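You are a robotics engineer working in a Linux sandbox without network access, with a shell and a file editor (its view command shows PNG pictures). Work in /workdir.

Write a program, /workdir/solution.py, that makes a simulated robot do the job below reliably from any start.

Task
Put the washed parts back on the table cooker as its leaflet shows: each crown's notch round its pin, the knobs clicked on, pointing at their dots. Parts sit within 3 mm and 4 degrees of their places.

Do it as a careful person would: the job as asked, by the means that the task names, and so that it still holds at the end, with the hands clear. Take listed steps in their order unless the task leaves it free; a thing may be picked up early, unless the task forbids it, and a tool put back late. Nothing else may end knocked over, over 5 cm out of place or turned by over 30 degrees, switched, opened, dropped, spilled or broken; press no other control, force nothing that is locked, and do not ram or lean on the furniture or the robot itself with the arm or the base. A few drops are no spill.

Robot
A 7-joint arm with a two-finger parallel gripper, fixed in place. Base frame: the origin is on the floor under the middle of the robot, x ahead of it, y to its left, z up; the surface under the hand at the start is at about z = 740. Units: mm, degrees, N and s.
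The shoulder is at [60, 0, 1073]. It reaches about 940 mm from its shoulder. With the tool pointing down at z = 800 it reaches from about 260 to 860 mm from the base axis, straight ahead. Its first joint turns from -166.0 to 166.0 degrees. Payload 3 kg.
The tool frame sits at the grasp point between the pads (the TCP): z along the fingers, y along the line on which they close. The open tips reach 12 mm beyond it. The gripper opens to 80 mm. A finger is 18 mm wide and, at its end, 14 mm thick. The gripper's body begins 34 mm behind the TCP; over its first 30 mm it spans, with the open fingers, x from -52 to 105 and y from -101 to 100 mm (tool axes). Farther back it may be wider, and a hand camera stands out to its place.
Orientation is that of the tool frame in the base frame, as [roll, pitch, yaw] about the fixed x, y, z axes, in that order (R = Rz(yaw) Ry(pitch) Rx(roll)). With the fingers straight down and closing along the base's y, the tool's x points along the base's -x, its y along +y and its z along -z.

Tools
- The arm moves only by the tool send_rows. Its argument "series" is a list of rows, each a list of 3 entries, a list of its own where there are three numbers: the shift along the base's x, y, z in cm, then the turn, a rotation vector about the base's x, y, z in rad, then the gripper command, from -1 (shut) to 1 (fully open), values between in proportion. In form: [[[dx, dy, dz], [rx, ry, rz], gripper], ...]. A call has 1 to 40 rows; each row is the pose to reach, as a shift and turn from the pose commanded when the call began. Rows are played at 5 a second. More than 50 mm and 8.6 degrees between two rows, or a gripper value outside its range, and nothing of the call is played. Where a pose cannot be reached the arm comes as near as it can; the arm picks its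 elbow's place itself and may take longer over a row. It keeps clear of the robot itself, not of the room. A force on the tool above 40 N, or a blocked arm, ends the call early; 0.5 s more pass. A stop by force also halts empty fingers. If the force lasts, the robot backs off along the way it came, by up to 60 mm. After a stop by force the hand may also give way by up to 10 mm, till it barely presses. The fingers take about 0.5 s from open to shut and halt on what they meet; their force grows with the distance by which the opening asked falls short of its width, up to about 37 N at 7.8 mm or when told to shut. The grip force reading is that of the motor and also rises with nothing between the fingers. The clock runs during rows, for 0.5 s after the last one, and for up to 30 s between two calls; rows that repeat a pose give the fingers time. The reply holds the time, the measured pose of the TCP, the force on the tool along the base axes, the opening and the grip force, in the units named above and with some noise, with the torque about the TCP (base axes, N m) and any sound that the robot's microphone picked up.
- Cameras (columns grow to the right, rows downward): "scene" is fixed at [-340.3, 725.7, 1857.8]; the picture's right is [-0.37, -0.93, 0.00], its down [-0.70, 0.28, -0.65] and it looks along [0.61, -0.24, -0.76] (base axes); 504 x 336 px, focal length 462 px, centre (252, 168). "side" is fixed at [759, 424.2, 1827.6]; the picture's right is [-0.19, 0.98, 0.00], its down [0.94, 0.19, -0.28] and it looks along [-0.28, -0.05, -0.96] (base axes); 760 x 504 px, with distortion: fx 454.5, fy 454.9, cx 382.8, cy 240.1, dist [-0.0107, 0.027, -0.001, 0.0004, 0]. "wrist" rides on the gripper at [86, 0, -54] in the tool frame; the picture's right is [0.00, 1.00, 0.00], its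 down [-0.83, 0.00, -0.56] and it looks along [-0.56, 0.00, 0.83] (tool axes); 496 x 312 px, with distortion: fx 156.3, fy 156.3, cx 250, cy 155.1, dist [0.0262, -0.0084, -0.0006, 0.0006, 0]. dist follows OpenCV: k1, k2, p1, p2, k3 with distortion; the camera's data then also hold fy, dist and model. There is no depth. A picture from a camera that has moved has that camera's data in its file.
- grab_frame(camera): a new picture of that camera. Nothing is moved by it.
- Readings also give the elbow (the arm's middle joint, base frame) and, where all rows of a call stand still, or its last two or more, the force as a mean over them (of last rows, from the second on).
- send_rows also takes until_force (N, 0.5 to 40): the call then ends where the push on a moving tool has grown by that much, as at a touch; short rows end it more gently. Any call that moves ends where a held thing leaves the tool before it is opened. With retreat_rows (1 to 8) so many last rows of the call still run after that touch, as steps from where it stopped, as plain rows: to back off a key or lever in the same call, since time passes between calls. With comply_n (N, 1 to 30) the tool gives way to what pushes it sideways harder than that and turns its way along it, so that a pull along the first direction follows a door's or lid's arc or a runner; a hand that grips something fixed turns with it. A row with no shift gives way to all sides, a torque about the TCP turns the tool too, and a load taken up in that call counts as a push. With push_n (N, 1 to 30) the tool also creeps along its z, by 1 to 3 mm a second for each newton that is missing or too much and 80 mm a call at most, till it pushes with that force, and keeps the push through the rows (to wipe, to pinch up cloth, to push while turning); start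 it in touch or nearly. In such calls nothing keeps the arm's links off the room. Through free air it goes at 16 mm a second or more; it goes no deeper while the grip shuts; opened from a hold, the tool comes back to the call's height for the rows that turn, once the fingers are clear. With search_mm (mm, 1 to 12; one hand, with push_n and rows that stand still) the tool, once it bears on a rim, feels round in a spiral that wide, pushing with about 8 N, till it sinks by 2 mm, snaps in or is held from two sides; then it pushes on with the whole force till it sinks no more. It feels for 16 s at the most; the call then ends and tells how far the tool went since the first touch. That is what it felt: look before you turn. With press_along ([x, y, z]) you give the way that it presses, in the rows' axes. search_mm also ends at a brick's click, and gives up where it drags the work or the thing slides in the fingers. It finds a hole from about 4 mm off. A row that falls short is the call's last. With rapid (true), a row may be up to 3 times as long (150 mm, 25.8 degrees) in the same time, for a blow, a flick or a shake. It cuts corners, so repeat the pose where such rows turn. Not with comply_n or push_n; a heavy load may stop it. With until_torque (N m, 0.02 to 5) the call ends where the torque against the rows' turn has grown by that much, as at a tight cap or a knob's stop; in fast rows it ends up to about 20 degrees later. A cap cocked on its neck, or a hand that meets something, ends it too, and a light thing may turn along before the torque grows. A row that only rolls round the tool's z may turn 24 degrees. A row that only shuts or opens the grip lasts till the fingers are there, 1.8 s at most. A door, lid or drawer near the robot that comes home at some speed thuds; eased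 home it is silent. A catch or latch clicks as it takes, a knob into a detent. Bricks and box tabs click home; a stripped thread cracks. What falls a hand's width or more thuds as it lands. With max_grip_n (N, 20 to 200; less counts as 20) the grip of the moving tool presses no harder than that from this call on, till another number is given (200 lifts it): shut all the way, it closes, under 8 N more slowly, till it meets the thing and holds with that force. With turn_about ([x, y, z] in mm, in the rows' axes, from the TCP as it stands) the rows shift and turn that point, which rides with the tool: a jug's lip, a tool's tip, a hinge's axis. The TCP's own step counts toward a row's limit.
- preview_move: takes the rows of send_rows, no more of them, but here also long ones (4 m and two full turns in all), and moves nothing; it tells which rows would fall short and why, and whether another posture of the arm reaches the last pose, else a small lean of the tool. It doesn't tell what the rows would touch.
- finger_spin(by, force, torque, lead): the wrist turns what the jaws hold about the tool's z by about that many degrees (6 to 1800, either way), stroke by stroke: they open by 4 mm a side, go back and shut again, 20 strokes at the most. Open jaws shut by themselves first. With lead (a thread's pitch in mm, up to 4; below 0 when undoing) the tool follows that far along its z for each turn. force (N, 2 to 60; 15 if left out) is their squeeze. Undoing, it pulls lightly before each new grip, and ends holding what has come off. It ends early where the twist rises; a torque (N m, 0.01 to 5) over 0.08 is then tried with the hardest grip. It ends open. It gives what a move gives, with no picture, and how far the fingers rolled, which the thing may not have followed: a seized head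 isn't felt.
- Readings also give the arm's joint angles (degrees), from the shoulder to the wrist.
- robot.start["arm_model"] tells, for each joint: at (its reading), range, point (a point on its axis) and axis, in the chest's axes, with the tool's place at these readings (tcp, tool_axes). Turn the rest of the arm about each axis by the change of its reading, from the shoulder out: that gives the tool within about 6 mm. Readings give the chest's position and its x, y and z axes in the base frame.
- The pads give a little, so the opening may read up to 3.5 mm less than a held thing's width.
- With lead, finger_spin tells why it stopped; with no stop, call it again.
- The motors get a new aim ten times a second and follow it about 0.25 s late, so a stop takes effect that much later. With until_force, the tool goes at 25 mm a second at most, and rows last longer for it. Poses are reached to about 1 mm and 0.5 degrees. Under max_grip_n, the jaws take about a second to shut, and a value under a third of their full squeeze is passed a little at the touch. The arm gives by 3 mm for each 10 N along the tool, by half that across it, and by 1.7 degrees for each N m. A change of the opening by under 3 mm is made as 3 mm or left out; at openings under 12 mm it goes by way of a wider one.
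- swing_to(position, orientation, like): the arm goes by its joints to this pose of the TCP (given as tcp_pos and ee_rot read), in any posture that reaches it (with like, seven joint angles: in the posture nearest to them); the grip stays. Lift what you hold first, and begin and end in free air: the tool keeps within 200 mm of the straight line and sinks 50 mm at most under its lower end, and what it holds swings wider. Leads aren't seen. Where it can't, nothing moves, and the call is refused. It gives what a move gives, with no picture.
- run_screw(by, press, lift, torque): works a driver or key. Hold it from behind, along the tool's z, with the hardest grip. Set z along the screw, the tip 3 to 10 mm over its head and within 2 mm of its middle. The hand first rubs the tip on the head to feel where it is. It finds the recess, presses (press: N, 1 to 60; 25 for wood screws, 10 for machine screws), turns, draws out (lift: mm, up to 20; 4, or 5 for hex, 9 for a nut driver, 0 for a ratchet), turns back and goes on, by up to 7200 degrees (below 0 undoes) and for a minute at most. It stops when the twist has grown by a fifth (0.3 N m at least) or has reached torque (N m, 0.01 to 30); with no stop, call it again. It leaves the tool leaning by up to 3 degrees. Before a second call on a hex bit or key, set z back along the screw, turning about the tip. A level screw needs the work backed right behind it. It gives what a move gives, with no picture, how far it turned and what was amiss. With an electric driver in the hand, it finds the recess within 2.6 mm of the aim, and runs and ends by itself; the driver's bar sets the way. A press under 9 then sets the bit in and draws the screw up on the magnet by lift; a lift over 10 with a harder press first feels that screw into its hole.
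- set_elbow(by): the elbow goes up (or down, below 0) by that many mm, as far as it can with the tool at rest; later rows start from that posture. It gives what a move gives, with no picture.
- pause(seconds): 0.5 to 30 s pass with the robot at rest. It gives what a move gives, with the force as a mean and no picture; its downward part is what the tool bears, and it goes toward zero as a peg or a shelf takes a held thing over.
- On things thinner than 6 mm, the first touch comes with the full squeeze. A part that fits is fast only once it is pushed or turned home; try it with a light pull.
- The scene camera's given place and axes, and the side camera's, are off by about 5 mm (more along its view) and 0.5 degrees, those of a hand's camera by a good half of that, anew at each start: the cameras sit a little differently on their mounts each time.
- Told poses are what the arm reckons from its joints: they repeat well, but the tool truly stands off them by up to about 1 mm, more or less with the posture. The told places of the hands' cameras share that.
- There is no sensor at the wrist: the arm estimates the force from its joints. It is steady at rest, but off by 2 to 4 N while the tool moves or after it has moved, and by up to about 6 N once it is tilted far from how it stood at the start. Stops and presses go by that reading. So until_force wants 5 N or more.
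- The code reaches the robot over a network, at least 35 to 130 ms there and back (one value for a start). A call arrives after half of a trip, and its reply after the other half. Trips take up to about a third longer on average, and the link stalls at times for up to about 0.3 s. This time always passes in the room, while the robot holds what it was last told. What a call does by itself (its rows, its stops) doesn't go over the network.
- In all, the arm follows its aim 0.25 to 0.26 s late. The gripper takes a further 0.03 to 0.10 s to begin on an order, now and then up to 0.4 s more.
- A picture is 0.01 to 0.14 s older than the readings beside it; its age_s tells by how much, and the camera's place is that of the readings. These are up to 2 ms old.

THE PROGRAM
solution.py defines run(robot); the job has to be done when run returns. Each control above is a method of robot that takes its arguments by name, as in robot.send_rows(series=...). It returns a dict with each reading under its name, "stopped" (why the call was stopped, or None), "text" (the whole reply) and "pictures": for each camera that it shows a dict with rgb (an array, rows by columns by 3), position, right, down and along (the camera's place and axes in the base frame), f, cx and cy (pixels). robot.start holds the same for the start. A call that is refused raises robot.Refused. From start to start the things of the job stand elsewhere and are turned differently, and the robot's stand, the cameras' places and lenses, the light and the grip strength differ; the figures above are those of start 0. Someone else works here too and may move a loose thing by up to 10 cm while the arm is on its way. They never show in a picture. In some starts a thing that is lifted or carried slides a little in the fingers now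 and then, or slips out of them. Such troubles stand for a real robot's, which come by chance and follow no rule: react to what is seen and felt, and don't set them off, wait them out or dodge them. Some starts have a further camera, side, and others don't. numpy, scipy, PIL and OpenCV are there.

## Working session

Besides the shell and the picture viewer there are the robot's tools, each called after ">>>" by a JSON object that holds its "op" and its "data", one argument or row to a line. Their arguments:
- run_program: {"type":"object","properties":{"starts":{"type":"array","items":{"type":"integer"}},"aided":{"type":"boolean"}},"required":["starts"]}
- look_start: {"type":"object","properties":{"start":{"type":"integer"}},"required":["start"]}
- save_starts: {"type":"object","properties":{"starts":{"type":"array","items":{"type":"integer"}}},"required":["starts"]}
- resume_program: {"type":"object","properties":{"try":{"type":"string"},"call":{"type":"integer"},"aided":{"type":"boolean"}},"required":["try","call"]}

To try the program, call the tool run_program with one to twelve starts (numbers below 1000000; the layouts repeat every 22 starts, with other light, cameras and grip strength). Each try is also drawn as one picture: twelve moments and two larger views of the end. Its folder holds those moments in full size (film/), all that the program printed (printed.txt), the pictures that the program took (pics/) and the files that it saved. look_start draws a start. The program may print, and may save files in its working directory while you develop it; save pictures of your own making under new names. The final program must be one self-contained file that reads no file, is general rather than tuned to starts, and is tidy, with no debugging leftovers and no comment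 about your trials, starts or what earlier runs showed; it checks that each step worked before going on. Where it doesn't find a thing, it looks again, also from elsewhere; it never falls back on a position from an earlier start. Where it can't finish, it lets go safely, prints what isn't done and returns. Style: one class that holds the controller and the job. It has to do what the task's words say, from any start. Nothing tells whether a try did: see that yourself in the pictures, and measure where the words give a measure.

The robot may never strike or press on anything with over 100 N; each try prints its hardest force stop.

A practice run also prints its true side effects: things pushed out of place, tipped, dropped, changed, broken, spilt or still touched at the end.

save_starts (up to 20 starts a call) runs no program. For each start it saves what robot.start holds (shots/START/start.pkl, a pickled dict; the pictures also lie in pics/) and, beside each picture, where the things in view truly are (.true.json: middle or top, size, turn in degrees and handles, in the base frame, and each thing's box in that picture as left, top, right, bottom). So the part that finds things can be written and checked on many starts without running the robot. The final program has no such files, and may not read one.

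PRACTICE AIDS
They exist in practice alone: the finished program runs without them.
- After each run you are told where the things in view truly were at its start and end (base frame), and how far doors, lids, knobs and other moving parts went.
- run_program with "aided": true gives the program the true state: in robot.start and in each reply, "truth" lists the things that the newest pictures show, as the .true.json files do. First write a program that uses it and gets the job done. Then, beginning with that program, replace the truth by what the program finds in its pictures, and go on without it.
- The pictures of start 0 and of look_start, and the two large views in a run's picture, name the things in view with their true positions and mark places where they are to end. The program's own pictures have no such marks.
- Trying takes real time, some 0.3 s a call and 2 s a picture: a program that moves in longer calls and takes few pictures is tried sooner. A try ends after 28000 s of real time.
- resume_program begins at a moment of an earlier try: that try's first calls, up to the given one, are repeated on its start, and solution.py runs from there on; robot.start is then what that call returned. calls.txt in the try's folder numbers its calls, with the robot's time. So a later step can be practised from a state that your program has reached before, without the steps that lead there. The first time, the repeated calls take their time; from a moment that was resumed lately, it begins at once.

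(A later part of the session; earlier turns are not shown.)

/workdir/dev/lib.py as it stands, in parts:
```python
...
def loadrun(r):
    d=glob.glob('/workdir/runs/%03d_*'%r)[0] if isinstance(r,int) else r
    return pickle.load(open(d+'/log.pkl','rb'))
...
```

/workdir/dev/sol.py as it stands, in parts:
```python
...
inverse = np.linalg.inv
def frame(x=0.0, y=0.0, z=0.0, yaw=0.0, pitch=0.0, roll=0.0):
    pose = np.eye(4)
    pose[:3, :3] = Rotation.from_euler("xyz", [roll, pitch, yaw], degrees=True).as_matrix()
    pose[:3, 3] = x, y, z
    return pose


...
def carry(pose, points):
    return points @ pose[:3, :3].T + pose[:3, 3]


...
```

View /workdir/v/a.png

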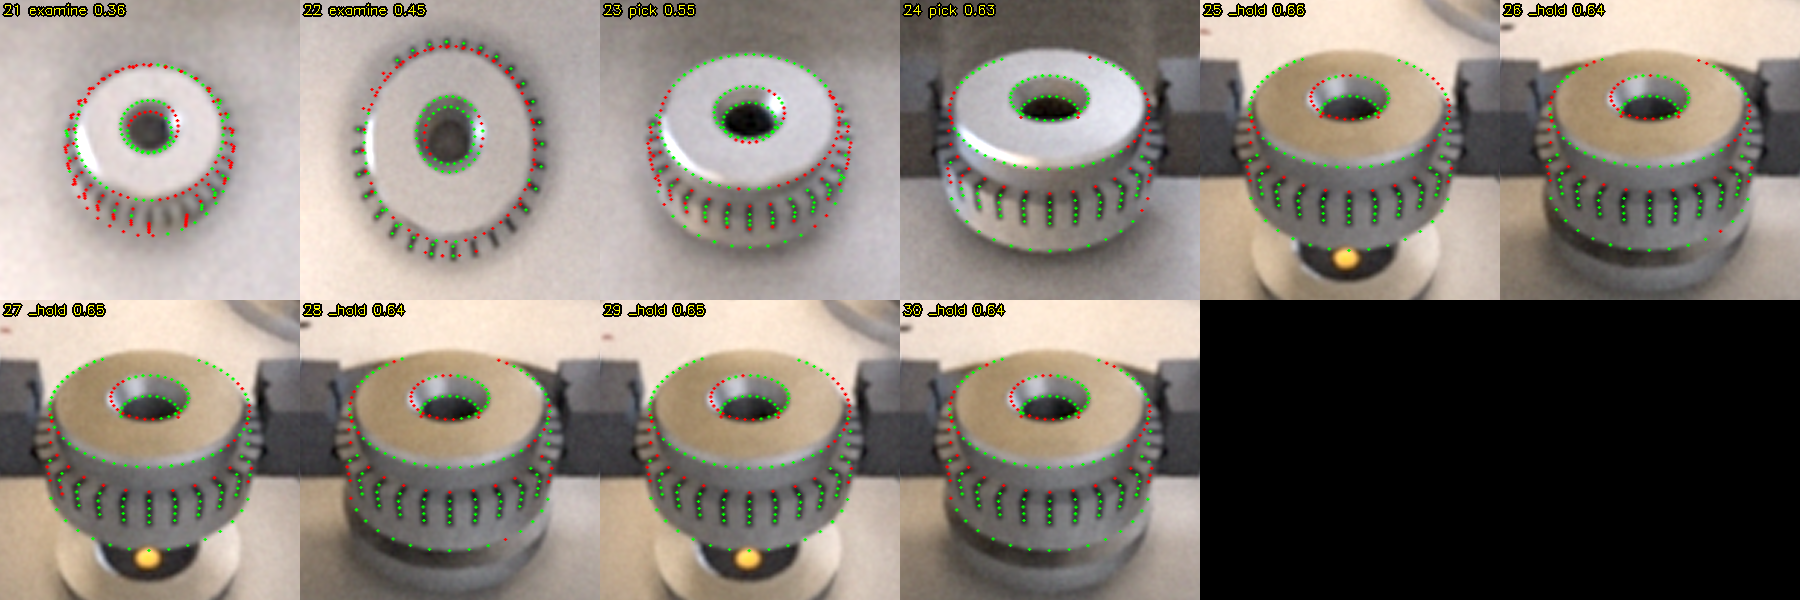

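```bash
cd /workdir; cat > dev/tt.sh <<'E'
#!/bin/bash
# compact trace
sed -e "s/stopped in row \([0-9]*\): the force on the tool changed.*/TOUCH/" -e "s/{'until_force': \([0-9]*\)}/uf\1/" -e 's/  */ /g' runs/$1/trace.txt | grep -v -e "uf10.*gap [0-9.]* *$" | cut -c1-170
E
chmod +x dev/tt.sh; dev/tt.sh 012_start1 | grep -v -e examine -e check_cooker
```

```text
 6 fit <genexpr> cooker [0] [-0.6 1.72 -3.89 -0. 0. -1.18] 0.80
 6 fit <genexpr> cooker [0] [ 0.75 -1.98 -3.94 0. -0. -1.21] 0.30
 30 calib [-0.84 -0.97 -4.26 -0.41 -0.22 -0.08] [694.82 419.04 801.34] -45.16
 39 == large crown cpu 20
 63 notch -30.8 lead 1.48
 63 plan head 104 -> 90 tilt 0 z 21 w 60 cost 0.0 strain 0.0 0.0 out 0.0 clear [15.5 21.2 25. 6.5]
 69 fit pick crown [11] [ 0.24 1.22 0. -0. -0. -0.54] 0.03
 69 !! it isn't where it was
 70 grip 80 79.9 0.0
 73 grip 80 79.9 0.0
 73 == large crown cpu 21
 81 notch -28.4 lead 1.22
 81 plan head 152 -> 135 tilt 0 z 21 w 60 cost 0.8 strain 0.0 0.0 out 0.1 clear [15. 20.4 25. 6.5]
 90 fit pick crown [14] [-0.51 -0.43 -0. 0. 0. 0.45] 0.48
 94 grip 0 58.8 43.1
 94 fit pick crown [15] [-0.26 -0.43 -0. 0. 0. -0.24] 0.55
 98 fit _hold crown [16] [ 0.08 -0.54 0.46 -0.53 0.94 0.02] 0.56
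 102 play uf8 8 z 822.9 want 817.7 F [-0.8, -0.3, 2.7] gap 58.8 TOUCH
 102 fit _hold crown [17] [-0.18 0.27 0.4 0.5 1.01 -0.29] 0.58
 102 misfit [0.39 0.4 0.07 0. ]
 103 grip 73 72.9 0.1
 107 fit _place crown [18, 19] [-0.59 0.44 -0.02 0.28 1.88 -0.11] 0.47
 107 misfit [1.11 0.38 1.77 0.05]
 107 == small crown cpu 22
 168 notch 179.0 lead 0.24
 168 plan head 74 -> 210 tilt 10 z 22 w 46 cost 2.7 strain 0.0 0.2 out 0.0 clear [20.4 21.6 25. 6.8]
 177 fit pick crown [30] [-0.57 -0.13 -0. 0. -0. 0.03] 0.46
 181 grip 0 43.7 42.9
 181 fit pick crown [31] [-0.19 -0.76 0. -0. -0. -0.02] 0.64
 187 fit _hold crown [32] [-0.97 -0.17 -0.8 -0.59 2.49 -0.04] 0.19
 190 play uf8 8 z 829.7 want 818.7 F [0.6, 1.4, 0.7] gap 43.3 TOUCH
 190 fit _hold crown [33] [ 3.7 1.63 2.27 -0.01 -1.2 1.17] 0.24
 190 misfit [0.62 6.06 0.13 0.36]
 191 fit _hold crown [34] [-0.82 -0.14 -1.12 -0.87 1.66 -0.36] 0.19
 194 play uf8 8 z 829.4 want 818.7 F [-1.4, 2.1, 1.3] gap 43.3 TOUCH
 194 fit _hold crown [35] [ 3.36 2.47 2.46 1.55 -0.22 0.15] 0.24
 194 misfit [0.34 6.07 0.13 0.11]
 196 fit _hold crown [36] [-0.86 -0.17 -1.02 -0.44 2.2 -0.01] 0.20
 199 play uf8 8 z 829.6 want 818.7 F [-0.2, 1.5, -0.4] gap 43.3 TOUCH
 199 fit _hold crown [37] [ 3.34 1.57 2.24 -0.16 -0.59 0.92] 0.23
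 199 misfit [0.57 6.01 0.3 0.08]
 200 fit _hold crown [38] [-0.77 -0.25 -0.74 -0.89 2.32 0.09] 0.21
 203 play uf8 8 z 829.8 want 818.7 F [-0.1, 1.6, 0.8] gap 43.3 TOUCH
 203 fit _hold crown [39] [ 3.98 1.8 2.71 0.1 -1.06 1.1 ] 0.23
 203 misfit [0.65 5.92 0.02 0.03]
 205 !! it wouldn't sit in its place
 212 play uf8 7 z 770.6 want 756.2 F [-1.2, 0.1, 3.8] gap 42.9 TOUCH
 213 grip 59 59.2 0.0
 215 grip 73.2 73.3 0.0
 218 grip 80 79.9 0.1
 218 == small crown cpu 49
 274 notch 179.2 lead 0.50
 274 plan head 74 -> 210 tilt 10 z 22 w 46 cost 2.7 strain 0.0 0.2 out 0.0 clear [19.7 22. 25. 6.8]
 282 fit pick crown [50] [-0.37 -0.22 -0. 0. -0. 0.08] 0.45
 286 grip 0 43.7 43.1
 286 fit pick crown [51] [-0.18 -0.58 -0. 0. -0. -0.15] 0.63
 292 fit _hold crown [52] [-0.05 -0.07 -0.41 0.1 -0.61 -0.26] 0.61
 296 play uf8 8 z 824.4 want 819.0 F [-0.3, 1.8, 1.7] gap 43.7 TOUCH
 296 fit _hold crown [53] [ 0.08 -0.08 -0.4 -0.02 -0.92 -0.29] 0.58
 296 misfit [0.58 0.34 0.27 0.36]
 297 grip 59 58.8 0.1
 304 fit _place crown [54, 55] [ 1.39 -1.3 0.11 -3.38 -3.08 0.59] 0.42
 304 misfit [1.64 0.44 4.31 0.36]
 304 == large cap cpu 73
 307 plan head 90 -> 90 tilt 10 z 15 w 60 cost 0.7 strain 0.0 0.0 out 0.0 clear [13.5 25. 25. 9.4]
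 314 fit pick cap [57] [-0.38 -0.21 -0. -0. -0. 0. ] 0.58
 318 grip 0 58.8 42.8
 318 fit pick cap [58] [-0.1 -0.23 0. 0. 0. -0. ] 0.62
 320 play {} 17 z 848.8 want 859.6 F [-0.8, 1.0, 1.1] gap 0.0 stopped in row 4: the held thing left the tool; the commanded pose is now the measured one
 320 !! the arm didn't arrive (stopped in row 4: the held thing left the tool; the commanded pose is now the measured one)
 321 grip 14.0 14.1 0.1
 324 grip 80 79.9 0.1
 324 == large cap cpu 74
 349 plan head 90 -> 90 tilt 10 z 15 w 60 cost 0.7 strain 0.0 0.0 out 0.0 clear [13.1 25. 25. 9.4]
 356 fit pick cap [63] [-0.05 -0.17 -0. -0. -0. 0. ] 0.56
 361 grip 0 58.8 42.9
 361 fit pick cap [64] [-0.38 0.02 0. -0. 0. 0. ] 0.63
 365 fit _hold cap [65] [ 0.09 0.7 -0.48 0.07 0.04 -0. ] 0.60
 368 play uf8 8 z 836.0 want 830.9 F [0.8, 1.3, 2.0] gap 58.8 TOUCH
 368 fit _hold cap [66] [ 0.22 0.56 -0.42 0.17 -0.05 0. ] 0.70
 368 misfit [1.05 0.22 0.2 0. ]
 370 grip 73 72.9 0.0
 373 fit _place cap [67, 68] [ 0.39 -0.2 -0.57 -1.66 -0.73 0.01] 0.54
 373 misfit [0.66 0.8 1.94 0. ]
 373 == small cap cpu 87
 376 plan head 75 -> 75 tilt 10 z 15 w 46 cost 0.7 strain 0.0 0.0 out 0.0 clear [25. 14. 25. 9.4]
 383 fit pick cap [70] [-0.17 -0.32 -0. -0. -0. 0. ] 0.66
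 388 grip 0 44.4 43.2
 388 fit pick cap [71] [-0.18 0.18 -0. -0. -0. 0. ] 0.54
 393 fit _hold cap [72] [-2.68 -4.18 0.15 -4.25 4.92 -0. ] 0.30
 396 play uf8 8 z 840.4 want 831.1 F [-0.9, 2.1, 1.8] gap 44.0 TOUCH
 396 fit _hold cap [73] [ 0.19 0.09 -2.45 -3.82 -3.01 0.01] 0.29
 396 misfit [0.6 4.22 0.01 0. ]
 398 fit _hold cap [74] [-2.52 -3.68 0.08 -3.6 5.49 -0.01] 0.31
 401 play uf8 8 z 840.2 want 831.1 F [-0.2, 1.9, 1.9] gap 44.0 TOUCH
 401 fit _hold cap [75] [-0.59 -1.87 -1.49 -4.29 -3.79 0.01] 0.31
 401 misfit [0.43 4.07 0.07 0. ]
 402 fit _hold cap [76] [-0.77 0.14 -2.94 1.82 2.69 -0.07] 0.50
 406 play uf8 8 z 839.9 want 831.1 F [-0.9, 1.8, 0.6] gap 44.0 TOUCH
 406 fit _hold cap [77] [-1.12 -0.91 -2.44 -5.69 1.15 -0.02] 0.33
 406 misfit [0.52 3.97 0.35 0. ]
 407 fit _hold cap [78] [-3. -4.52 0.55 -4.26 4.53 0.01] 0.32
 411 play uf8 8 z 840.2 want 831.1 F [0.1, 1.4, 0.8] gap 44.0 TOUCH
 411 fit _hold cap [79] [-1.13 -0.95 -2.34 -5.61 1.4 -0.02] 0.32
 411 misfit [0.6 4.27 0.18 0. ]
 412 !! it wouldn't sit in its place
 417 play {} 21 z 774.2 want 774.1 F [-1.3, 0.1, 1.4] gap 10.7 stopped in row 21: the held thing left the tool; the commanded pose is now the measured one
 418 grip 24.7 25.2 0.2
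 421 grip 80 79.9 0.1
 421 == small cap cpu 88
 446 plan head 75 -> 75 tilt 10 z 15 w 46 cost 0.7 strain 0.0 0.0 out 0.0 clear [25. 14.7 25. 9.4]
 453 fit pick cap [84] [-0.45 -0.26 -0. -0. -0. 0. ] 0.68
 457 grip 0 44.8 42.9
 457 fit pick cap [85] [-0.21 0.24 -0. -0. -0. 0. ] 0.57
 462 fit _hold cap [86] [ 0.24 0.13 0.12 0.3 -0.38 -0. ] 0.58
 466 play uf8 8 z 835.8 want 831.2 F [-2.1, 0.4, 7.6] gap 44.4 
 466 fit _hold cap [87] [ 0.15 0.09 -0.02 0.01 -0.01 -0. ] 0.62
 466 misfit [0.3 0.4 0.07 0. ]
 468 grip 59 59.6 0.0
 471 fit _place cap [88, 89] [-0.33 -0.93 0.56 -1.26 1.11 0.01] 0.61
 471 misfit [0.7 0.16 1.54 0. ]
 471 == left pan support cpu 100
 475 plan head 168 -> 135 tilt 0 z 46 w 6 cost 0.0 strain 0.0 0.0 out 0.0 clear [25. 25. 25. 7.6]
 483 fit pick support [91] [ 0.15 0.07 0. -0. 0. -0.09] 0.73
 487 grip 0 5.5 42.7
 487 fit pick support [92] [ 0.22 -0.05 0. 0. 0. 0.03] 0.77
 491 fit _hold support [93] [ 2.15 -2.27 -3.61 -3.26 -2.95 -0.1 ] 0.74
 495 play uf8 8 z 848.0 want 842.4 F [-0.6, 1.4, 1.0] gap 5.5 TOUCH
 495 fit _hold support [94] [ 0.1 -0.25 -1.08 -0.44 -0.13 0.02] 0.58
 495 misfit [1.17 1.14 0.65 0.24]
 496 grip 27 26.6 0.1
 500 fit _place support [95, 96] [ 0.27 0.2 -1.66 -0.53 -0.48 -0.06] 0.67
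 500 misfit [1.22 0.53 0. 0.26]
 500 == right pan support cpu 102
 504 plan head 224 -> 225 tilt 20 z 48 w 6 cost 3.8 strain 3.8 0.0 out 0.0 clear [ 9.3 17.5 25. 14.4]
 509 !! the arm didn't arrive (None)
 510 grip 43.6 43.7 0.0
 513 grip 80 79.5 0.1
 513 == right pan support cpu 104
 515 plan head 224 -> 225 tilt 20 z 48 w 6 cost 3.8 strain 3.8 0.0 out 0.0 clear [ 9.3 17.6 25. 14.4]
 520 !! the arm didn't arrive (None)
 521 grip 44.3 44.4 0.1
 524 grip 80 79.9 0.1
 524 == coffee pot ring cpu 106
 527 plan head 0 -> 30 tilt 0 z 17 w 27 cost 0.0 strain 0.0 0.2 out 0.0 clear [25. 25. 25. 13.]
 536 fit pick ring [100] [ 0.06 -0.2 -0. -0. 0. 0.43] 0.61
 540 grip 0 27.8 43.4
 540 fit pick ring [101] [ 0.11 -0.44 0. 0. -0. 0.59] 0.69
 545 fit _hold ring [102] [-0.22 0.06 0.14 -0.02 0.02 -0.11] 0.67
 549 play uf8 8 z 851.3 want 851.3 F [-0.6, 0.4, -1.1] gap 27.8 
 549 fit _hold ring [103] [-0.12 0.05 0.12 -0.09 -0.1 0.03] 0.67
 549 misfit [0.42 5.29 0.25 0.16]
 550 fit _hold ring [104] [-0.29 0.09 0.15 -0.03 0.1 -0.03] 0.67
 554 play uf8 8 z 851.2 want 851.3 F [0.4, 0.8, 0.6] gap 27.8 
 554 fit _hold ring [105] [-0.15 0.04 0.14 -0.08 -0.07 0.12] 0.67
 554 misfit [0.46 5.69 0.42 0.15]
 555 fit _hold ring [106] [-0.23 0.09 0.1 -0.02 0.02 -0.06] 0.67
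 559 play uf8 8 z 851.3 want 851.3 F [-0.3, 1.7, 0.2] gap 27.8 
 559 fit _hold ring [107] [-0.12 0.07 0.08 -0.05 -0.11 0.15] 0.67
 559 misfit [0.68 4.9 0.2 0.15]
 560 fit _hold ring [108] [-0.26 0.08 0.13 -0.04 0.03 -0.06] 0.67
 564 play uf8 8 z 851.4 want 851.3 F [0.4, 0.5, -0.1] gap 27.8 
 564 fit _hold ring [109] [-0.14 0.08 0.08 -0.03 -0.1 0.11] 0.67
 564 misfit [0.46 4.73 0.19 0.17]
 566 !! it wouldn't sit in its place
 572 play uf8 6 z 756.3 want 751.3 F [-1.1, 0.8, 0.9] gap 27.8 TOUCH
 573 grip 39 38.9 0.0
 576 grip 52.9 52.9 0.0
 579 grip 80 79.9 0.2
 579 == coffee pot ring cpu 109
 582 plan head 1 -> 30 tilt 0 z 17 w 27 cost 0.0 strain 0.0 0.2 out 0.0 clear [25. 25. 25. 13.]
 591 fit pick ring [111] [-0.27 0.04 -0. -0. 0. 1.21] 0.61
 595 grip 0 27.8 43.6
 595 fit pick ring [112] [-0.89 -0.48 -0. -0. 0. 0.37] 0.69
 600 fit _hold ring [113] [ 0.06 0.06 -0.08 0.08 0.03 -0.15] 0.66
 604 play uf8 8 z 851.6 want 851.6 F [0.3, 0.9, 1.5] gap 27.8 
 604 fit _hold ring [114] [ 0.15 0.07 -0.11 -0.06 -0.13 -0.07] 0.66
 604 misfit [0.19 4.96 0.32 0.16]
 605 fit _hold ring [115] [ 0.05 0.06 -0.06 0.03 -0. -0.1 ] 0.67
 609 play uf8 8 z 851.5 want 851.6 F [-0.2, 2.4, 0.1] gap 27.8 
 609 fit _hold ring [116] [ 0.19 0.08 -0.14 -0.05 -0.13 -0.06] 0.67
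 609 misfit [0.7 5.25 0.29 0.35]
 610 fit _hold ring [117] [-0.3 0.13 -0.37 -0.09 0.04 2.74] 0.64
 614 play uf8 8 z 851.5 want 851.6 F [-1.5, 1.0, 1.9] gap 27.8 
 614 fit _hold ring [118] [-0.25 0.13 -0.36 -0.12 -0.04 3.06] 0.65
 614 misfit [0.56 5.3 0.14 0.35]
 616 fit _hold ring [119] [-0.33 0.12 -0.33 -0.12 0.05 2.82] 0.64
 619 play uf8 8 z 851.6 want 851.6 F [-0.9, 0.5, 0.2] gap 27.8 
 619 fit _hold ring [120] [-0.29 0.13 -0.35 -0.13 -0.03 3. ] 0.65
 619 misfit [0.42 5.26 0.04 0.32]
 621 !! it wouldn't sit in its place
 627 play uf8 6 z 756.7 want 751.6 F [-0.9, 1.3, 1.6] gap 27.8 TOUCH
 628 grip 39 38.9 0.1
 631 grip 52.9 52.5 0.0
 634 grip 80 79.5 0.1
 634 == left knob cpu 112
 638 plan head 99 -> -0 tilt 0 z 23 w 33 cost 2.0 strain 0.0 0.0 out 1.1 clear [12.5 25. 13.6 11. ]
 645 fit pick knob [122] [ 0.05 0.01 -0. 0. -0. 0.54] 0.78
 648 grip 0 33.3 43.0
 648 fit pick knob [123] [ 0.29 0.64 0. 0. 0. -1.59] 0.83
 654 fit _hold knob [124] [ 0.71 -0.02 0.16 -0.23 -3.37 1.32] 0.95
 657 play uf8 10 z 825.4 want 819.5 F [-0.5, 1.3, 4.0] gap 33.3 TOUCH
 659 play uf25 6 z 824.1 want 812.5 F [-4.3, -1.2, 5.6] gap 33.3 snap TOUCH
 659 fit _hold knob [125] [ 0.35 -0.15 0.38 -0.44 -3.3 0.96] 0.93
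 659 misfit [0.85 0.23 0.22 0.03]
 661 grip 48 48.5 0.0
 666 fit _place knob [126, 127] [-0.81 -0.97 0.38 -2.25 -0.07 1.24] 0.75
 666 misfit [0.69 0.16 2.16 1.26]
 666 == right knob cpu 113
 668 plan head 131 -> 255 tilt 0 z 14 w 36 cost 6.0 strain 0.0 0.5 out 3.9 clear [11.4 25. 16.6 1.5]
 678 fit pick knob [129] [ 0.44 -0.4 -0. 0. 0. -1.17] 0.78
 682 grip 0 35.1 43.3
 682 fit pick knob [130] [ 0.41 -0.29 0. -0. 0. 0.69] 0.75
 687 fit _hold knob [131] [-0.31 -0.26 -0.06 0.59 0.26 -0.83] 0.71
 691 play uf8 10 z 815.5 want 809.4 F [-0.7, 1.1, 2.1] gap 35.1 TOUCH
 693 play uf25 6 z 814.3 want 802.4 F [-4.1, -1.1, 2.6] gap 34.8 snap TOUCH
 693 fit _hold knob [132] [-0.19 -0.21 -0.04 0.34 -0.16 -1.23] 0.81
 693 misfit [0.71 0.3 0.13 0.17]
 695 grip 47 47.0 0.0
 702 fit _place knob [133, 134] [-0.49 0.1 -0.57 0.61 0.37 -2.15] 0.85
 702 misfit [0.27 0.87 0.45 1.89]
 704 end cpu 115
```

```bash
cd /workdir; dev/tt.sh 012_start3 | grep -v -e examine -e check_cooker
```

```text
 6 fit <genexpr> cooker [0] [-0.09 -2.49 3.05 -0. -0. -0.88] 0.84
 6 fit <genexpr> cooker [0] [ 0.14 2.18 2.99 0. 0. -0.72] 0.30
 28 calib [-1.56 1.05 3.27 -0.15 -0.03 0.15] [552.03 418.27 803.06] -45.02
 38 == large crown cpu 17
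 59 notch -43.3 lead 1.07
 59 plan head 152 -> 150 tilt 0 z 21 w 60 cost 1.0 strain 0.0 0.0 out 1.2 clear [25. 14.7 25. 6.5]
 68 fit pick crown [11] [-0.58 -0.4 0. 0. 0. 0.28] 0.52
 72 grip 0 58.8 31.9
 72 fit pick crown [12] [-0.14 0.13 0. -0. 0. -0.78] 0.55
 76 fit _hold crown [13] [-0.59 -0.79 -0.15 -2.18 0.99 0.58] 0.58
 80 play uf8 8 z 825.0 want 819.5 F [2.0, 0.0, 0.6] gap 58.5 TOUCH
 80 fit _hold crown [14] [ 0.43 -0.59 0.36 0. 0.21 0.41] 0.56
 80 misfit [0.09 0.22 0.06 0.08]
 81 grip 73 72.8 0.0
 86 fit _place crown [15, 16] [ 0.14 -0.7 1.02 -0.44 0.71 0.92] 0.55
 86 misfit [0.7 1.25 0.71 1.07]
 86 == small crown cpu 18
 96 notch -12.7 lead 0.00
 156 notch 37.1 lead 0.46
 156 plan head 112 -> 30 tilt 0 z 21 w 46 cost 1.0 strain 0.0 0.0 out 0.0 clear [25. 23.6 25. 6.5]
 164 fit pick crown [29] [ 0.01 0.33 -0. -0. 0. -0.37] 0.50
 169 grip 0 43.9 31.7
 169 fit pick crown [30] [ 0.35 0.44 0. -0. 0. 0.27] 0.54
 171 play {} 19 z 856.6 want 848.3 F [2.2, -0.7, -2.2] gap 0.0 stopped in row 5: the held thing left the tool; the commanded pose is now the measured one
 171 !! the arm didn't arrive (stopped in row 5: the held thing left the tool; the commanded pose is now the measured one)
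 172 grip 14.0 13.9 0.1
 175 grip 80 79.6 0.1
 175 == small crown cpu 41
 203 notch 40.4 lead 1.17
 203 plan head 130 -> 45 tilt 0 z 21 w 46 cost 0.8 strain 0.0 0.0 out 0.0 clear [18.8 25. 25. 6.5]
 210 fit pick crown [36] [-0.38 0.5 -0. -0. 0. 0.51] 0.53
 215 grip 0 45.2 32.2
 215 fit pick crown [37] [ 0.35 0.21 -0. -0. 0. -1.09] 0.53
 220 fit _hold crown [38] [-0.27 0.2 -0.44 -0.5 0.91 0.68] 0.55
 223 play uf8 8 z 825.4 want 819.3 F [0.9, -1.5, -0.9] gap 45.2 TOUCH
 223 fit _hold crown [39] [-0.1 -0.05 -0.22 -0.81 0.58 0.22] 0.56
 223 misfit [0.94 0.55 0.23 0.09]
 225 grip 59 59.2 0.0
 229 fit _place crown [40, 41] [-0.34 -1.3 0.35 -2.67 -0.13 0.06] 0.47
 229 misfit [0.4 0.89 2.68 0.15]
 229 == large cap cpu 52
 232 plan head 90 -> 90 tilt 0 z 14 w 60 cost 0.0 strain 0.0 0.0 out 0.0 clear [25. 25. 25. 9.1]
 238 fit pick cap [43] [-0.43 -0.2 -0. -0. -0. 0.01] 0.79
 242 grip 0 59.2 32.3
 242 fit pick cap [44] [-0.58 0.11 -0. -0. -0. 0. ] 0.70
 247 fit _hold cap [45] [-0.09 0.42 -3.36 0.09 -0.17 0. ] 0.65
 250 play uf8 8 z 839.0 want 831.0 F [-0.4, -1.7, 2.8] gap 58.8 TOUCH
 250 fit _hold cap [46] [-0.08 -0.1 -2.96 -0.39 -0.39 0. ] 0.69
 250 misfit [0.22 2.88 0.18 0. ]
 251 fit _hold cap [47] [-0.1 0.26 -3.16 0.03 -0.1 0. ] 0.62
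 254 play uf8 8 z 838.4 want 831.0 F [0.3, -1.5, 0.0] gap 58.8 TOUCH
 254 fit _hold cap [48] [-0.11 -0.14 -2.93 -0.85 -0.19 0. ] 0.69
 254 misfit [0.31 2.79 0.33 0. ]
 256 fit _hold cap [49] [-0.1 0.36 -3.18 -0.29 -0.02 0. ] 0.61
 259 play uf8 8 z 838.7 want 831.0 F [0.8, -2.6, -0.6] gap 58.8 TOUCH
 259 fit _hold cap [50] [-0.08 -0.13 -2.88 -0.42 -0.35 0. ] 0.70
 259 misfit [0.16 2.7 0.19 0. ]
 261 fit _hold cap [51] [-0.09 0.32 -3.13 0.01 -0.12 0. ] 0.63
 264 play uf8 8 z 838.9 want 831.0 F [1.3, -0.5, -0.2] gap 58.8 TOUCH
 264 fit _hold cap [52] [-0.11 -0.08 -2.94 -0.72 -0.22 0. ] 0.70
 264 misfit [0.08 2.6 0.26 0. ]
 266 !! it wouldn't sit in its place
 272 play uf8 6 z 758.6 want 749.0 F [0.8, -1.5, 0.9] gap 58.1 TOUCH
 273 grip 73 73.1 0.1
 276 grip 80 79.9 0.1
 279 grip 80 79.9 0.1
 279 == large cap cpu 53
 281 plan head 75 -> 75 tilt 0 z 14 w 60 cost 0.0 strain 0.0 0.0 out 0.0 clear [25. 25. 25. 9.1]
 287 fit pick cap [54] [-0.36 -0.02 -0. -0. -0. 0. ] 0.72
 291 grip 0 59.2 32.0
 291 fit pick cap [55] [ 0.36 0.1 0. -0. -0. -0. ] 0.63
 296 fit _hold cap [56] [-0.16 0.16 -4.17 -0.45 1.03 0. ] 0.66
 299 play uf8 8 z 840.7 want 831.5 F [2.0, -1.4, 2.4] gap 58.8 TOUCH
 299 fit _hold cap [57] [ 1.78 1.78 -2.43 -1.2 -0.48 0. ] 0.24
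 299 misfit [0.54 4.13 0.3 0. ]
 300 fit _hold cap [58] [ 1.2 2.02 -4.19 -2.42 2.49 -0.03] 0.33
 304 play uf8 8 z 840.8 want 831.5 F [1.2, -1.6, 2.1] gap 58.8 TOUCH
 304 fit _hold cap [59] [ 1.91 1.53 -2.27 -1.2 -0.88 0. ] 0.25
 304 misfit [0.63 4.27 0.35 0. ]
 305 fit _hold cap [60] [-0.18 0.43 -2.49 -1.95 4.96 0.01] 0.30
 308 play uf8 8 z 840.6 want 831.5 F [0.9, 0.3, 1.4] gap 58.8 TOUCH
 308 fit _hold cap [61] [ 1.4 1.49 -2.18 -1.18 0.29 0. ] 0.25
 308 misfit [0.63 3.97 0.61 0. ]
 310 fit _hold cap [62] [ 0.14 1. -3.04 -1.82 4.62 0. ] 0.29
 314 play uf8 8 z 840.9 want 831.5 F [-0.4, -0.5, -0.7] gap 58.8 TOUCH
 314 fit _hold cap [63] [ 1.53 1.53 -2.31 -1.59 -0.27 0. ] 0.25
 314 misfit [0.08 4.61 0.29 0. ]
 315 !! it wouldn't sit in its place
 321 play uf8 6 z 759.0 want 749.5 F [0.8, -1.2, -0.1] gap 58.8 stopped in row 5: the force on the tool passed its limit at 40 N (the readings are from after the stop); t
 322 grip 73 72.8 0.0
 325 grip 80 79.9 0.0
 328 grip 80 79.9 0.1
 328 == small cap cpu 54
 331 plan head 75 -> 75 tilt 0 z 14 w 46 cost 0.0 strain 0.0 0.0 out 0.0 clear [25. 25. 25. 9.1]
 338 fit pick cap [65] [-0.45 -0.1 -0. -0. -0. 0.01] 0.79
 342 grip 0 45.2 32.2
 342 fit pick cap [66] [-0.29 0.19 -0. -0. 0. 0.01] 0.82
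 343 play {} 21 z 856.4 want 860.8 F [2.5, -0.1, 0.2] gap 0.0 stopped in row 4: the held thing left the tool; the commanded pose is now the measured one
 343 !! the arm didn't arrive (stopped in row 4: the held thing left the tool; the commanded pose is now the measured one)
 344 grip 14.0 13.9 0.1
 347 grip 80 79.9 0.0
 347 == small cap cpu 54
 370 plan head 75 -> 75 tilt 0 z 14 w 46 cost 0.0 strain 0.0 0.0 out 0.0 clear [25. 25. 25. 9.1]
 377 fit pick cap [71] [-0.24 0.26 -0. -0. -0. 0.01] 0.79
 381 grip 0 45.2 31.7
 381 fit pick cap [72] [ 0.02 -0.39 -0. -0. 0. 0.01] 0.81
 386 fit _hold cap [73] [ 0.17 0.54 -0.47 -0.02 -0.01 0. ] 0.75
 389 play uf8 8 z 836.6 want 831.5 F [1.6, -1.1, 1.2] gap 45.2 TOUCH
 389 fit _hold cap [74] [ 0.03 0.2 -0.27 -0.29 0.31 -0. ] 0.64
 389 misfit [0.4 0.03 0.03 0. ]
 391 grip 59 59.2 0.0
 394 fit _place cap [75, 76] [ 0.11 -0.13 0.1 -1.13 -0.24 -0. ] 0.66
 394 misfit [0.22 0.07 1.15 0. ]
 394 == left pan support cpu 64
 398 plan head 161 -> 135 tilt 0 z 46 w 6 cost 0.0 strain 0.0 0.0 out 0.0 clear [25. 25. 25. 13.]
 407 fit pick support [78] [-0.05 0.36 0. 0. 0. -0.02] 0.85
 411 grip 0 5.8 32.3
 411 fit pick support [79] [ 0.02 0.07 0. -0. 0. 0.21] 0.80
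 415 fit _hold support [80] [ 2.9 -2.82 -4.02 -3.87 -3.79 -0.13] 0.79
 419 play uf8 8 z 849.8 want 844.1 F [2.0, -1.6, -0.5] gap 5.8 TOUCH
 419 fit _hold support [81] [ 0.08 -0.14 -0.54 -0.26 -0.04 -0.07] 0.64
 419 misfit [0.98 0.71 0.33 0.15]
 420 grip 27 26.9 0.0
 424 fit _place support [82, 83] [ 0.28 0.24 -0.74 -0.24 -0.32 -0.11] 0.72
 424 misfit [1.26 0.01 0. 0.27]
 424 == right pan support cpu 66
 429 plan head 19 -> 45 tilt 0 z 46 w 6 cost 0.0 strain 0.1 0.0 out 0.0 clear [25. 25. 25. 13.]
 436 fit pick support [85] [ 0.17 -0.13 0. 0. -0. 0.1 ] 0.87
 440 grip 0 5.8 32.1
 440 fit pick support [86] [-0.06 -0.1 0. 0. -0. 0.05] 0.82
 445 fit _hold support [87] [-4.32 4.12 -5.61 5.54 5.36 -0.01] 0.71
 449 play uf8 8 z 850.3 want 844.4 F [1.3, 0.8, 0.5] gap 5.8 TOUCH
 449 fit _hold support [88] [-0.07 -0.1 -0.81 -0.07 0.13 0.09] 0.61
 449 misfit [0.71 0.9 0.34 0.04]
 450 grip 27 26.9 0.1
 454 fit _place support [89, 90] [-0.16 0.19 -0.97 0.11 0.18 -0.14] 0.73
 454 misfit [0.47 0.08 0. 0.1 ]
 454 == coffee pot ring cpu 69
 458 plan head 94 -> 90 tilt 0 z 17 w 27 cost 0.0 strain 0.0 0.0 out 0.4 clear [25. 25. 25. 12.5]
 466 fit pick ring [92] [-0.07 -0.16 -0. 0. -0. 0.54] 0.74
 470 grip 0 26.9 32.0
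 470 fit pick ring [93] [-2.05 0.22 0. 0. -0. 0. ] 0.71
 475 fit _hold ring [94] [ 0.02 -0. 0.16 0.06 -0.33 0.1 ] 0.76
 479 play uf8 8 z 858.6 want 853.4 F [2.1, -1.0, -0.3] gap 26.9 TOUCH
 479 fit _hold ring [95] [ 0.01 -0.02 0.16 -0.04 -0.43 -0.01] 0.71
 479 misfit [0.77 0. 0.06 0.19]
 480 grip 39 39.1 0.0
 483 fit _place ring [96, 97] [ 0.26 -0.07 -0.13 -0.13 -0.27 -0.09] 0.69
 483 misfit [0.63 0.15 0. 0.12]
 483 == left knob cpu 70
 486 plan head 81 -> 270 tilt 20 z 16 w 36 cost 8.8 strain 0.0 0.4 out 0.0 clear [11.3 18.6 7.3 1.5]
 495 fit pick knob [99] [ 0.79 0.37 -0. 0. -0. 1.34] 0.59
 499 grip 0 34.0 32.0
 499 fit pick knob [100] [ 0.81 -0.23 0. 0. -0. 2.76] 0.52
 506 fit _hold knob [101] [-0.54 2.89 0.68 -0.98 -5.06 -1.72] 0.35
 509 play uf8 10 z 829.3 want 814.1 F [1.0, 0.0, -0.6] gap 34.0 TOUCH
 509 fit _hold knob [102] [-0.61 -0.09 0.4 -1.09 0.76 -3.51] 0.51
 509 misfit [ 0.9 10.77 0.2 0.12]
 511 fit _hold knob [103] [-0.42 2.96 0.63 -1.05 -6.04 -3.1 ] 0.40
 515 play uf8 10 z 819.8 want 814.1 F [1.6, -1.3, 1.0] gap 34.0 TOUCH
 516 play uf25 6 z 818.6 want 807.1 F [1.0, -4.3, 1.8] gap 34.0 snap TOUCH
 516 fit _hold knob [104] [-0.52 -0.13 0.53 -0.99 0.83 -2.36] 0.52
 516 misfit [0.9 0.28 0.12 0.04]
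 518 grip 47 46.9 0.0
 526 fit _place knob [105, 106] [-0.21 0.46 -0.28 0.98 0.28 -3.67] 0.79
 526 misfit [0.51 0.56 0.95 3.55]
 526 == right knob cpu 72
 529 plan head 91 -> 270 tilt 0 z 30 w 12 cost 3.6 strain 0.0 1.0 out 8.1 clear [12. 25. 25. 12.]
 537 fit pick knob [108] [ 0.44 -0.52 -0. 0. 0. -0.05] 0.85
 541 grip 0 11.2 32.1
 541 fit pick knob [109] [ 0.87 0.16 0. -0. -0. 0.19] 0.88
 548 play {} 31 z 864.2 want 864.1 F [0.8, 0.3, -1.3] gap 0.0 stopped in row 28: the held thing left the tool; the commanded pose is now the measured one
 548 !! the arm didn't arrive (stopped in row 28: the held thing left the tool; the commanded pose is now the measured one)
 549 grip 14.0 13.9 0.2
 552 grip 80 79.9 0.0
 552 == right knob cpu 74
 612 !! the arm didn't arrive (None)
 613 grip 80 79.9 0.1
 615 grip 80 79.9 0.0
 617 end cpu 87
```

```bash
cd /workdir; cat > dev/tr.py <<'E'
exec(open('/workdir/dev/lib.py').read())
L=loadrun('runs/'+sys.argv[1]);key=sys.argv[2]
for n in range(int(sys.argv[3]),int(sys.argv[4])+1):
    c=L['log'][n];T=c['truth'];T=T['things'] if isinstance(T,dict) else T
    tool=frame(*c['tcp'],*c['rot'][::-1]);s=''
    for t in T or []:
        if key in t['name']: s+=' | %s yaw %s tilt %s %s in tool %s'%(t['centre'],t.get('yaw'),t.get('tilt'),t.get('foot_top_z'),carry(inverse(tool),np.array(t['centre'])).round(1))
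    print(n,c['by'][-1],c['tcp'],c['gap'],s)
E
python3 dev/tr.py 012_start1 'small burner crown' 29 42;python3 dev/tr.py 012_start1 'large burner cap' 57 62; python3 dev/tr.py 012_start1 'small burner cap' 70 83;python3 dev/tr.py 012_start3 'large burner cap' 43 58;python3 dev/tr.py 012_start3 'small burner crown' 29 35; python3 dev/tr.py 012_start3 'knob' 107 116
```

```text
29 look_down_on [491.2, 352.0, 831.4] 79.9  | [505.0, 283.0, 752.0] yaw 179.0 tilt 0 [740.0, 765.0] in tool [70.2 -1.9 79.5]
30 pick [504.3, 281.8, 801.0] 61.8  | [505.0, 283.0, 752.0] yaw 179.0 tilt 0 [740.0, 765.0] in tool [-9.6  0.5 48.1]
31 pick [504.5, 282.5, 761.3] 43.7  | [505.0, 283.0, 753.0] yaw 179.0 tilt 0 [740.0, 765.0] in tool [-2.1  0.2  8.1]
32 seat [765.3, 347.6, 848.0] 43.3  | [765.0, 348.0, 834.0] yaw -45.0 tilt 0 [821.0, 846.0] in tool [-2.8 -0.3 13.7]
33 seat [766.0, 347.5, 829.7] 43.3  | [765.0, 348.0, 816.0] yaw -45.0 tilt 0 [803.0, 828.0] in tool [-3.4 -0.2 13.3]
34 seat [765.5, 347.9, 847.6] 43.3  | [765.0, 348.0, 833.0] yaw -45.0 tilt 0 [821.0, 846.0] in tool [-3.   0.1 14.3]
35 seat [766.0, 347.9, 829.7] 43.3  | [766.0, 348.0, 816.0] yaw -45.0 tilt 0 [803.0, 828.0] in tool [-2.4 -0.1 13.5]
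36 seat [765.6, 347.1, 847.1] 43.3  | [765.0, 347.0, 833.0] yaw -45.0 tilt 0 [820.0, 846.0] in tool [-3.   0.3 13.8]
37 seat [765.6, 347.2, 829.6] 43.3  | [765.0, 347.0, 816.0] yaw -45.0 tilt 0 [803.0, 828.0] in tool [-3.   0.4 13.3]
38 seat [765.3, 347.9, 847.0] 43.3  | [765.0, 348.0, 833.0] yaw -45.0 tilt 1 [820.0, 846.0] in tool [-2.7  0.  13.7]
39 seat [766.2, 347.4, 829.6] 43.3  | [766.0, 348.0, 816.0] yaw -45.0 tilt 0 [803.0, 828.0] in tool [-2.7 -0.5 13.3]
40 look_at [504.9, 282.9, 886.7] 79.9  | [506.0, 283.0, 752.0] yaw 179.0 tilt 0 [740.0, 765.0] in tool [ -1.7  -0.3 134.7]
41 look_at [811.3, 103.4, 1008.0] 79.9  | [506.0, 283.0, 752.0] yaw 179.0 tilt 0 [740.0, 765.0] in tool [298.6 219.5 231.7]
42 look_at [530.4, 256.2, 1009.1] 79.9  | [506.0, 283.0, 752.0] yaw 179.0 tilt 0 [740.0, 765.0] in tool [  8.1  35.7 257.1]
57 pick [585.7, 237.7, 794.1] 75.8  | [586.0, 238.0, 745.0] yaw 55.0 tilt 0 [740.0, 750.0] in tool [ 8.1  0.1 48.4]
58 pick [586.3, 237.8, 753.5] 58.8  | [586.0, 238.0, 745.0] yaw 55.0 tilt 0 [740.0, 750.0] in tool [1.5 0.4 8.4]
59 look_at [811.6, 103.5, 1007.8] 79.9  | [588.0, 237.0, 745.0] yaw 56.0 tilt 0 [740.0, 750.0] in tool [225.1 162.2 244.7]
60 look_at [530.1, 256.5, 1009.2] 79.9  | [588.0, 237.0, 745.0] yaw 56.0 tilt 0 [740.0, 750.0] in tool [-40.7 -44.2 264.4]
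61 look_at [382.6, 561.1, 1008.7] 79.9  | [588.0, 237.0, 745.0] yaw 56.0 tilt 0 [740.0, 750.0] in tool [ 176.  -339.3  265.8]
62 look_at [588.0, 236.5, 886.6] 79.9  | [588.0, 237.0, 745.0] yaw 56.0 tilt 0 [740.0, 750.0] in tool [ -0.7  -0.3 141.6]
70 pick [390.7, 399.4, 793.8] 61.8  | [391.0, 399.0, 745.0] yaw -114.0 tilt 0 [740.0, 750.0] in tool [ 8.5 -0.5 48.1]
71 pick [390.5, 398.9, 754.2] 44.4  | [391.0, 399.0, 745.0] yaw -114.0 tilt 0 [740.0, 750.0] in tool [ 1.1 -0.2  9.1]
72 seat [763.9, 347.2, 860.0] 44.0  | [764.0, 348.0, 847.0] yaw -117.0 tilt 1 [842.0, 853.0] in tool [ 1.8  0.6 12.9]
73 seat [765.4, 347.2, 840.4] 44.0  | [766.0, 348.0, 828.0] yaw -117.0 tilt 1 [822.0, 833.0] in tool [ 1.2  0.4 12.4]
74 seat [763.5, 346.3, 859.5] 44.0  | [764.0, 347.0, 847.0] yaw -118.0 tilt 1 [841.0, 853.0] in tool [ 1.4  0.4 12.4]
75 seat [764.5, 346.4, 840.2] 44.0  | [765.0, 347.0, 828.0] yaw -118.0 tilt 1 [822.0, 833.0] in tool [ 1.4  0.3 12.1]
76 seat [763.6, 347.1, 859.5] 44.0  | [764.0, 348.0, 847.0] yaw -117.0 tilt 1 [841.0, 852.0] in tool [ 1.3  0.6 12.5]
77 seat [764.6, 347.4, 839.9] 44.0  | [765.0, 348.0, 827.0] yaw -117.0 tilt 1 [822.0, 833.0] in tool [ 1.6  0.4 12.8]
78 seat [764.3, 346.4, 859.4] 44.0  | [765.0, 347.0, 847.0] yaw -117.0 tilt 1 [841.0, 853.0] in tool [ 1.3  0.1 12.4]
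79 seat [765.1, 346.6, 840.3] 44.0  | [766.0, 347.0, 828.0] yaw -118.0 tilt 1 [822.0, 833.0] in tool [ 1.2 -0.1 12.3]
80 look_at [811.1, 103.7, 1007.9] 79.9  | [390.0, 399.0, 745.0] yaw -114.0 tilt 0 [740.0, 750.0] in tool [397.2 350.8 229.9]
81 look_at [530.9, 256.4, 1009.3] 79.9  | [390.0, 399.0, 745.0] yaw -114.0 tilt 0 [740.0, 750.0] in tool [ 55.8 193.5 263.6]
82 look_at [382.6, 560.4, 1009.2] 79.9  | [390.0, 399.0, 745.0] yaw -114.0 tilt 0 [740.0, 750.0] in tool [135.3 -87.6 264.4]
83 look_at [390.4, 399.5, 886.4] 79.9  | [390.0, 399.0, 745.0] yaw -114.0 tilt 0 [740.0, 750.0] in tool [  1.1  -0.5 141.4]
43 pick [452.3, 195.3, 794.4] 76.2  | [452.0, 195.0, 745.0] yaw 119.0 tilt 0 [740.0, 750.0] in tool [ 0.4  0.2 49.4]
44 pick [451.6, 195.8, 753.8] 59.2  | [451.0, 196.0, 745.0] yaw 119.0 tilt 0 [740.0, 750.0] in tool [0.3 0.6 8.8]
45 seat [483.0, 489.1, 859.6] 58.8  | [482.0, 489.0, 848.0] yaw 124.0 tilt 0 [843.0, 853.0] in tool [ 0.8  0.6 11.6]
46 seat [482.5, 489.2, 838.8] 58.8  | [482.0, 489.0, 827.0] yaw 124.0 tilt 0 [822.0, 832.0] in tool [ 0.5  0.2 11.8]
47 seat [482.3, 489.3, 860.4] 58.8  | [482.0, 489.0, 849.0] yaw 124.0 tilt 1 [843.0, 854.0] in tool [ 0.5  0.1 11.4]
48 seat [482.4, 489.5, 838.6] 58.8  | [482.0, 489.0, 827.0] yaw 124.0 tilt 0 [822.0, 832.0] in tool [ 0.7 -0.  11.6]
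49 seat [482.2, 489.3, 859.8] 58.8  | [482.0, 489.0, 848.0] yaw 124.0 tilt 0 [843.0, 854.0] in tool [ 0.3 -0.1 11.8]
50 seat [482.5, 489.4, 838.6] 58.8  | [482.0, 489.0, 827.0] yaw 124.0 tilt 0 [822.0, 832.0] in tool [ 0.6  0.1 11.6]
51 seat [481.6, 489.3, 859.7] 58.8  | [481.0, 489.0, 848.0] yaw 124.0 tilt 0 [843.0, 854.0] in tool [ 0.6  0.2 11.7]
52 seat [482.6, 489.0, 838.6] 58.8  | [482.0, 489.0, 827.0] yaw 124.0 tilt 0 [822.0, 832.0] in tool [ 0.5  0.5 11.6]
53 look_at [451.5, 196.2, 888.1] 79.9  | [451.0, 195.0, 745.0] yaw 123.0 tilt 0 [740.0, 750.0] in tool [  1.2  -1.1 143.1]
54 pick [451.9, 195.6, 793.9] 76.2  | [451.0, 195.0, 745.0] yaw 123.0 tilt 0 [740.0, 750.0] in tool [ 1.2 -0.2 48.9]
55 pick [451.4, 194.8, 754.1] 59.2  | [451.0, 195.0, 745.0] yaw 123.0 tilt 0 [740.0, 750.0] in tool [0.3 0.4 9.1]
56 seat [481.8, 488.7, 860.1] 58.8  | [482.0, 489.0, 847.0] yaw 124.0 tilt 1 [841.0, 853.0] in tool [-0.3  0.1 13.1]
57 seat [482.5, 488.8, 840.4] 58.8  | [482.0, 489.0, 827.0] yaw 124.0 tilt 1 [822.0, 833.0] in tool [ 0.4  0.5 13.4]
58 seat [481.8, 489.7, 860.3] 58.8  | [482.0, 490.0, 847.0] yaw 124.0 tilt 1 [841.0, 853.0] in tool [-0.3  0.  13.3]
29 pick [376.3, 259.8, 801.9] 61.5  | [376.0, 259.0, 752.0] yaw 37.0 tilt 0 [740.0, 765.0] in tool [ 0.9  0.2 49.9]
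30 pick [376.6, 259.9, 761.8] 43.9  | [376.0, 259.0, 753.0] yaw 37.0 tilt 0 [740.0, 765.0] in tool [1.  0.2 8.8]
31 look_at [695.0, 107.2, 1010.8] 79.6  | [358.0, 262.0, 752.0] yaw 40.0 tilt 0 [740.0, 765.0] in tool [306.7 207.3 259.7]
32 look_at [390.5, 255.8, 1010.6] 79.6  | [358.0, 262.0, 752.0] yaw 40.0 tilt 0 [740.0, 765.0] in tool [ 22.3  24.9 258.6]
33 look_at [242.1, 560.4, 1010.9] 79.6  | [358.0, 262.0, 752.0] yaw 40.0 tilt 0 [740.0, 765.0] in tool [ 247.1 -202.4  259.8]
34 look_at [356.6, 261.2, 887.6] 79.6  | [358.0, 262.0, 752.0] yaw 40.0 tilt 0 [740.0, 765.0] in tool [ -1.1  -0.3 135.6]
35 look_down_on [411.4, 307.0, 832.1] 79.6  | [358.0, 262.0, 752.0] yaw 40.0 tilt 0 [740.0, 765.0] in tool [69.8 -0.3 80.1]
107 look_at [560.8, 140.7, 888.1] 79.9  | [438.0, 367.0, 814.0] yaw -48.0 tilt 0 [802.0, 826.0] in tool [ 58.1 250.6  74.8] | [561.0, 141.0, 752.0] yaw 136.0 tilt 0 [740.0, 764.0] in tool [  0.2  -0.2 136.1]
108 pick [560.4, 141.1, 811.2] 29.2  | [438.0, 367.0, 814.0] yaw -48.0 tilt 0 [802.0, 826.0] in tool [-76.6 245.2  -2.2] | [561.0, 141.0, 752.0] yaw 136.0 tilt 0 [740.0, 764.0] in tool [-0.2 -0.6 59.2]
109 pick [560.6, 141.5, 771.1] 11.2  | [438.0, 367.0, 814.0] yaw -48.0 tilt 0 [802.0, 826.0] in tool [-76.3 245.2 -42.3] | [560.0, 142.0, 752.0] yaw 136.0 tilt 0 [740.0, 764.0] in tool [ 0.1  0.7 19.1]
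110 look_at [694.6, 107.3, 1010.9] 79.9  | [438.0, 367.0, 814.0] yaw -48.0 tilt 0 [802.0, 826.0] in tool [209.7 299.2 196.4] | [508.0, 289.0, 821.0] yaw -65.0 tilt 30 [802.0, 840.0] in tool [153.7 210.6 189.5]
111 look_at [390.4, 255.6, 1010.7] 79.9  | [438.0, 367.0, 814.0] yaw -48.0 tilt 0 [802.0, 826.0] in tool [-106.    58.7  196.7] | [508.0, 289.0, 821.0] yaw -65.0 tilt 30 [802.0, 840.0] in tool [-113.3  -45.9  189.7]
112 look_at [241.9, 559.8, 1010.6] 79.9  | [438.0, 367.0, 814.0] yaw -48.0 tilt 0 [802.0, 826.0] in tool [ 123.6 -245.7  196.6] | [508.0, 289.0, 821.0] yaw -65.0 tilt 30 [802.0, 840.0] in tool [ 176.5 -336.1  189.6]
113 look_at [693.8, 107.5, 1010.5] 79.9  | [438.0, 367.0, 814.0] yaw -48.0 tilt 0 [802.0, 826.0] in tool [210.1 297.8 196.3] | [508.0, 289.0, 821.0] yaw -65.0 tilt 30 [802.0, 840.0] in tool [154.  209.3 189.3]
114 look_at [389.5, 256.6, 1010.6] 79.9  | [438.0, 367.0, 814.0] yaw -48.0 tilt 0 [802.0, 826.0] in tool [-105.6   57.6  196.8] | [508.0, 289.0, 821.0] yaw -65.0 tilt 30 [802.0, 840.0] in tool [-112.6  -47.   190.2]
115 look_at [241.4, 560.1, 1011.3] 79.9  | [438.0, 367.0, 814.0] yaw -48.0 tilt 0 [802.0, 826.0] in tool [ 123.3 -246.1  197.7] | [508.0, 289.0, 821.0] yaw -65.0 tilt 30 [802.0, 840.0] in tool [ 176.  -336.7  190.9]
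116 look_at [694.5, 107.0, 1010.5] 79.9  | [438.0, 367.0, 814.0] yaw -48.0 tilt 0 [802.0, 826.0] in tool [-154.6  331.4  195.7] | [508.0, 289.0, 821.0] yaw -65.0 tilt 30 [802.0, 840.0] in tool [-105.9  238.6  188.9]
```

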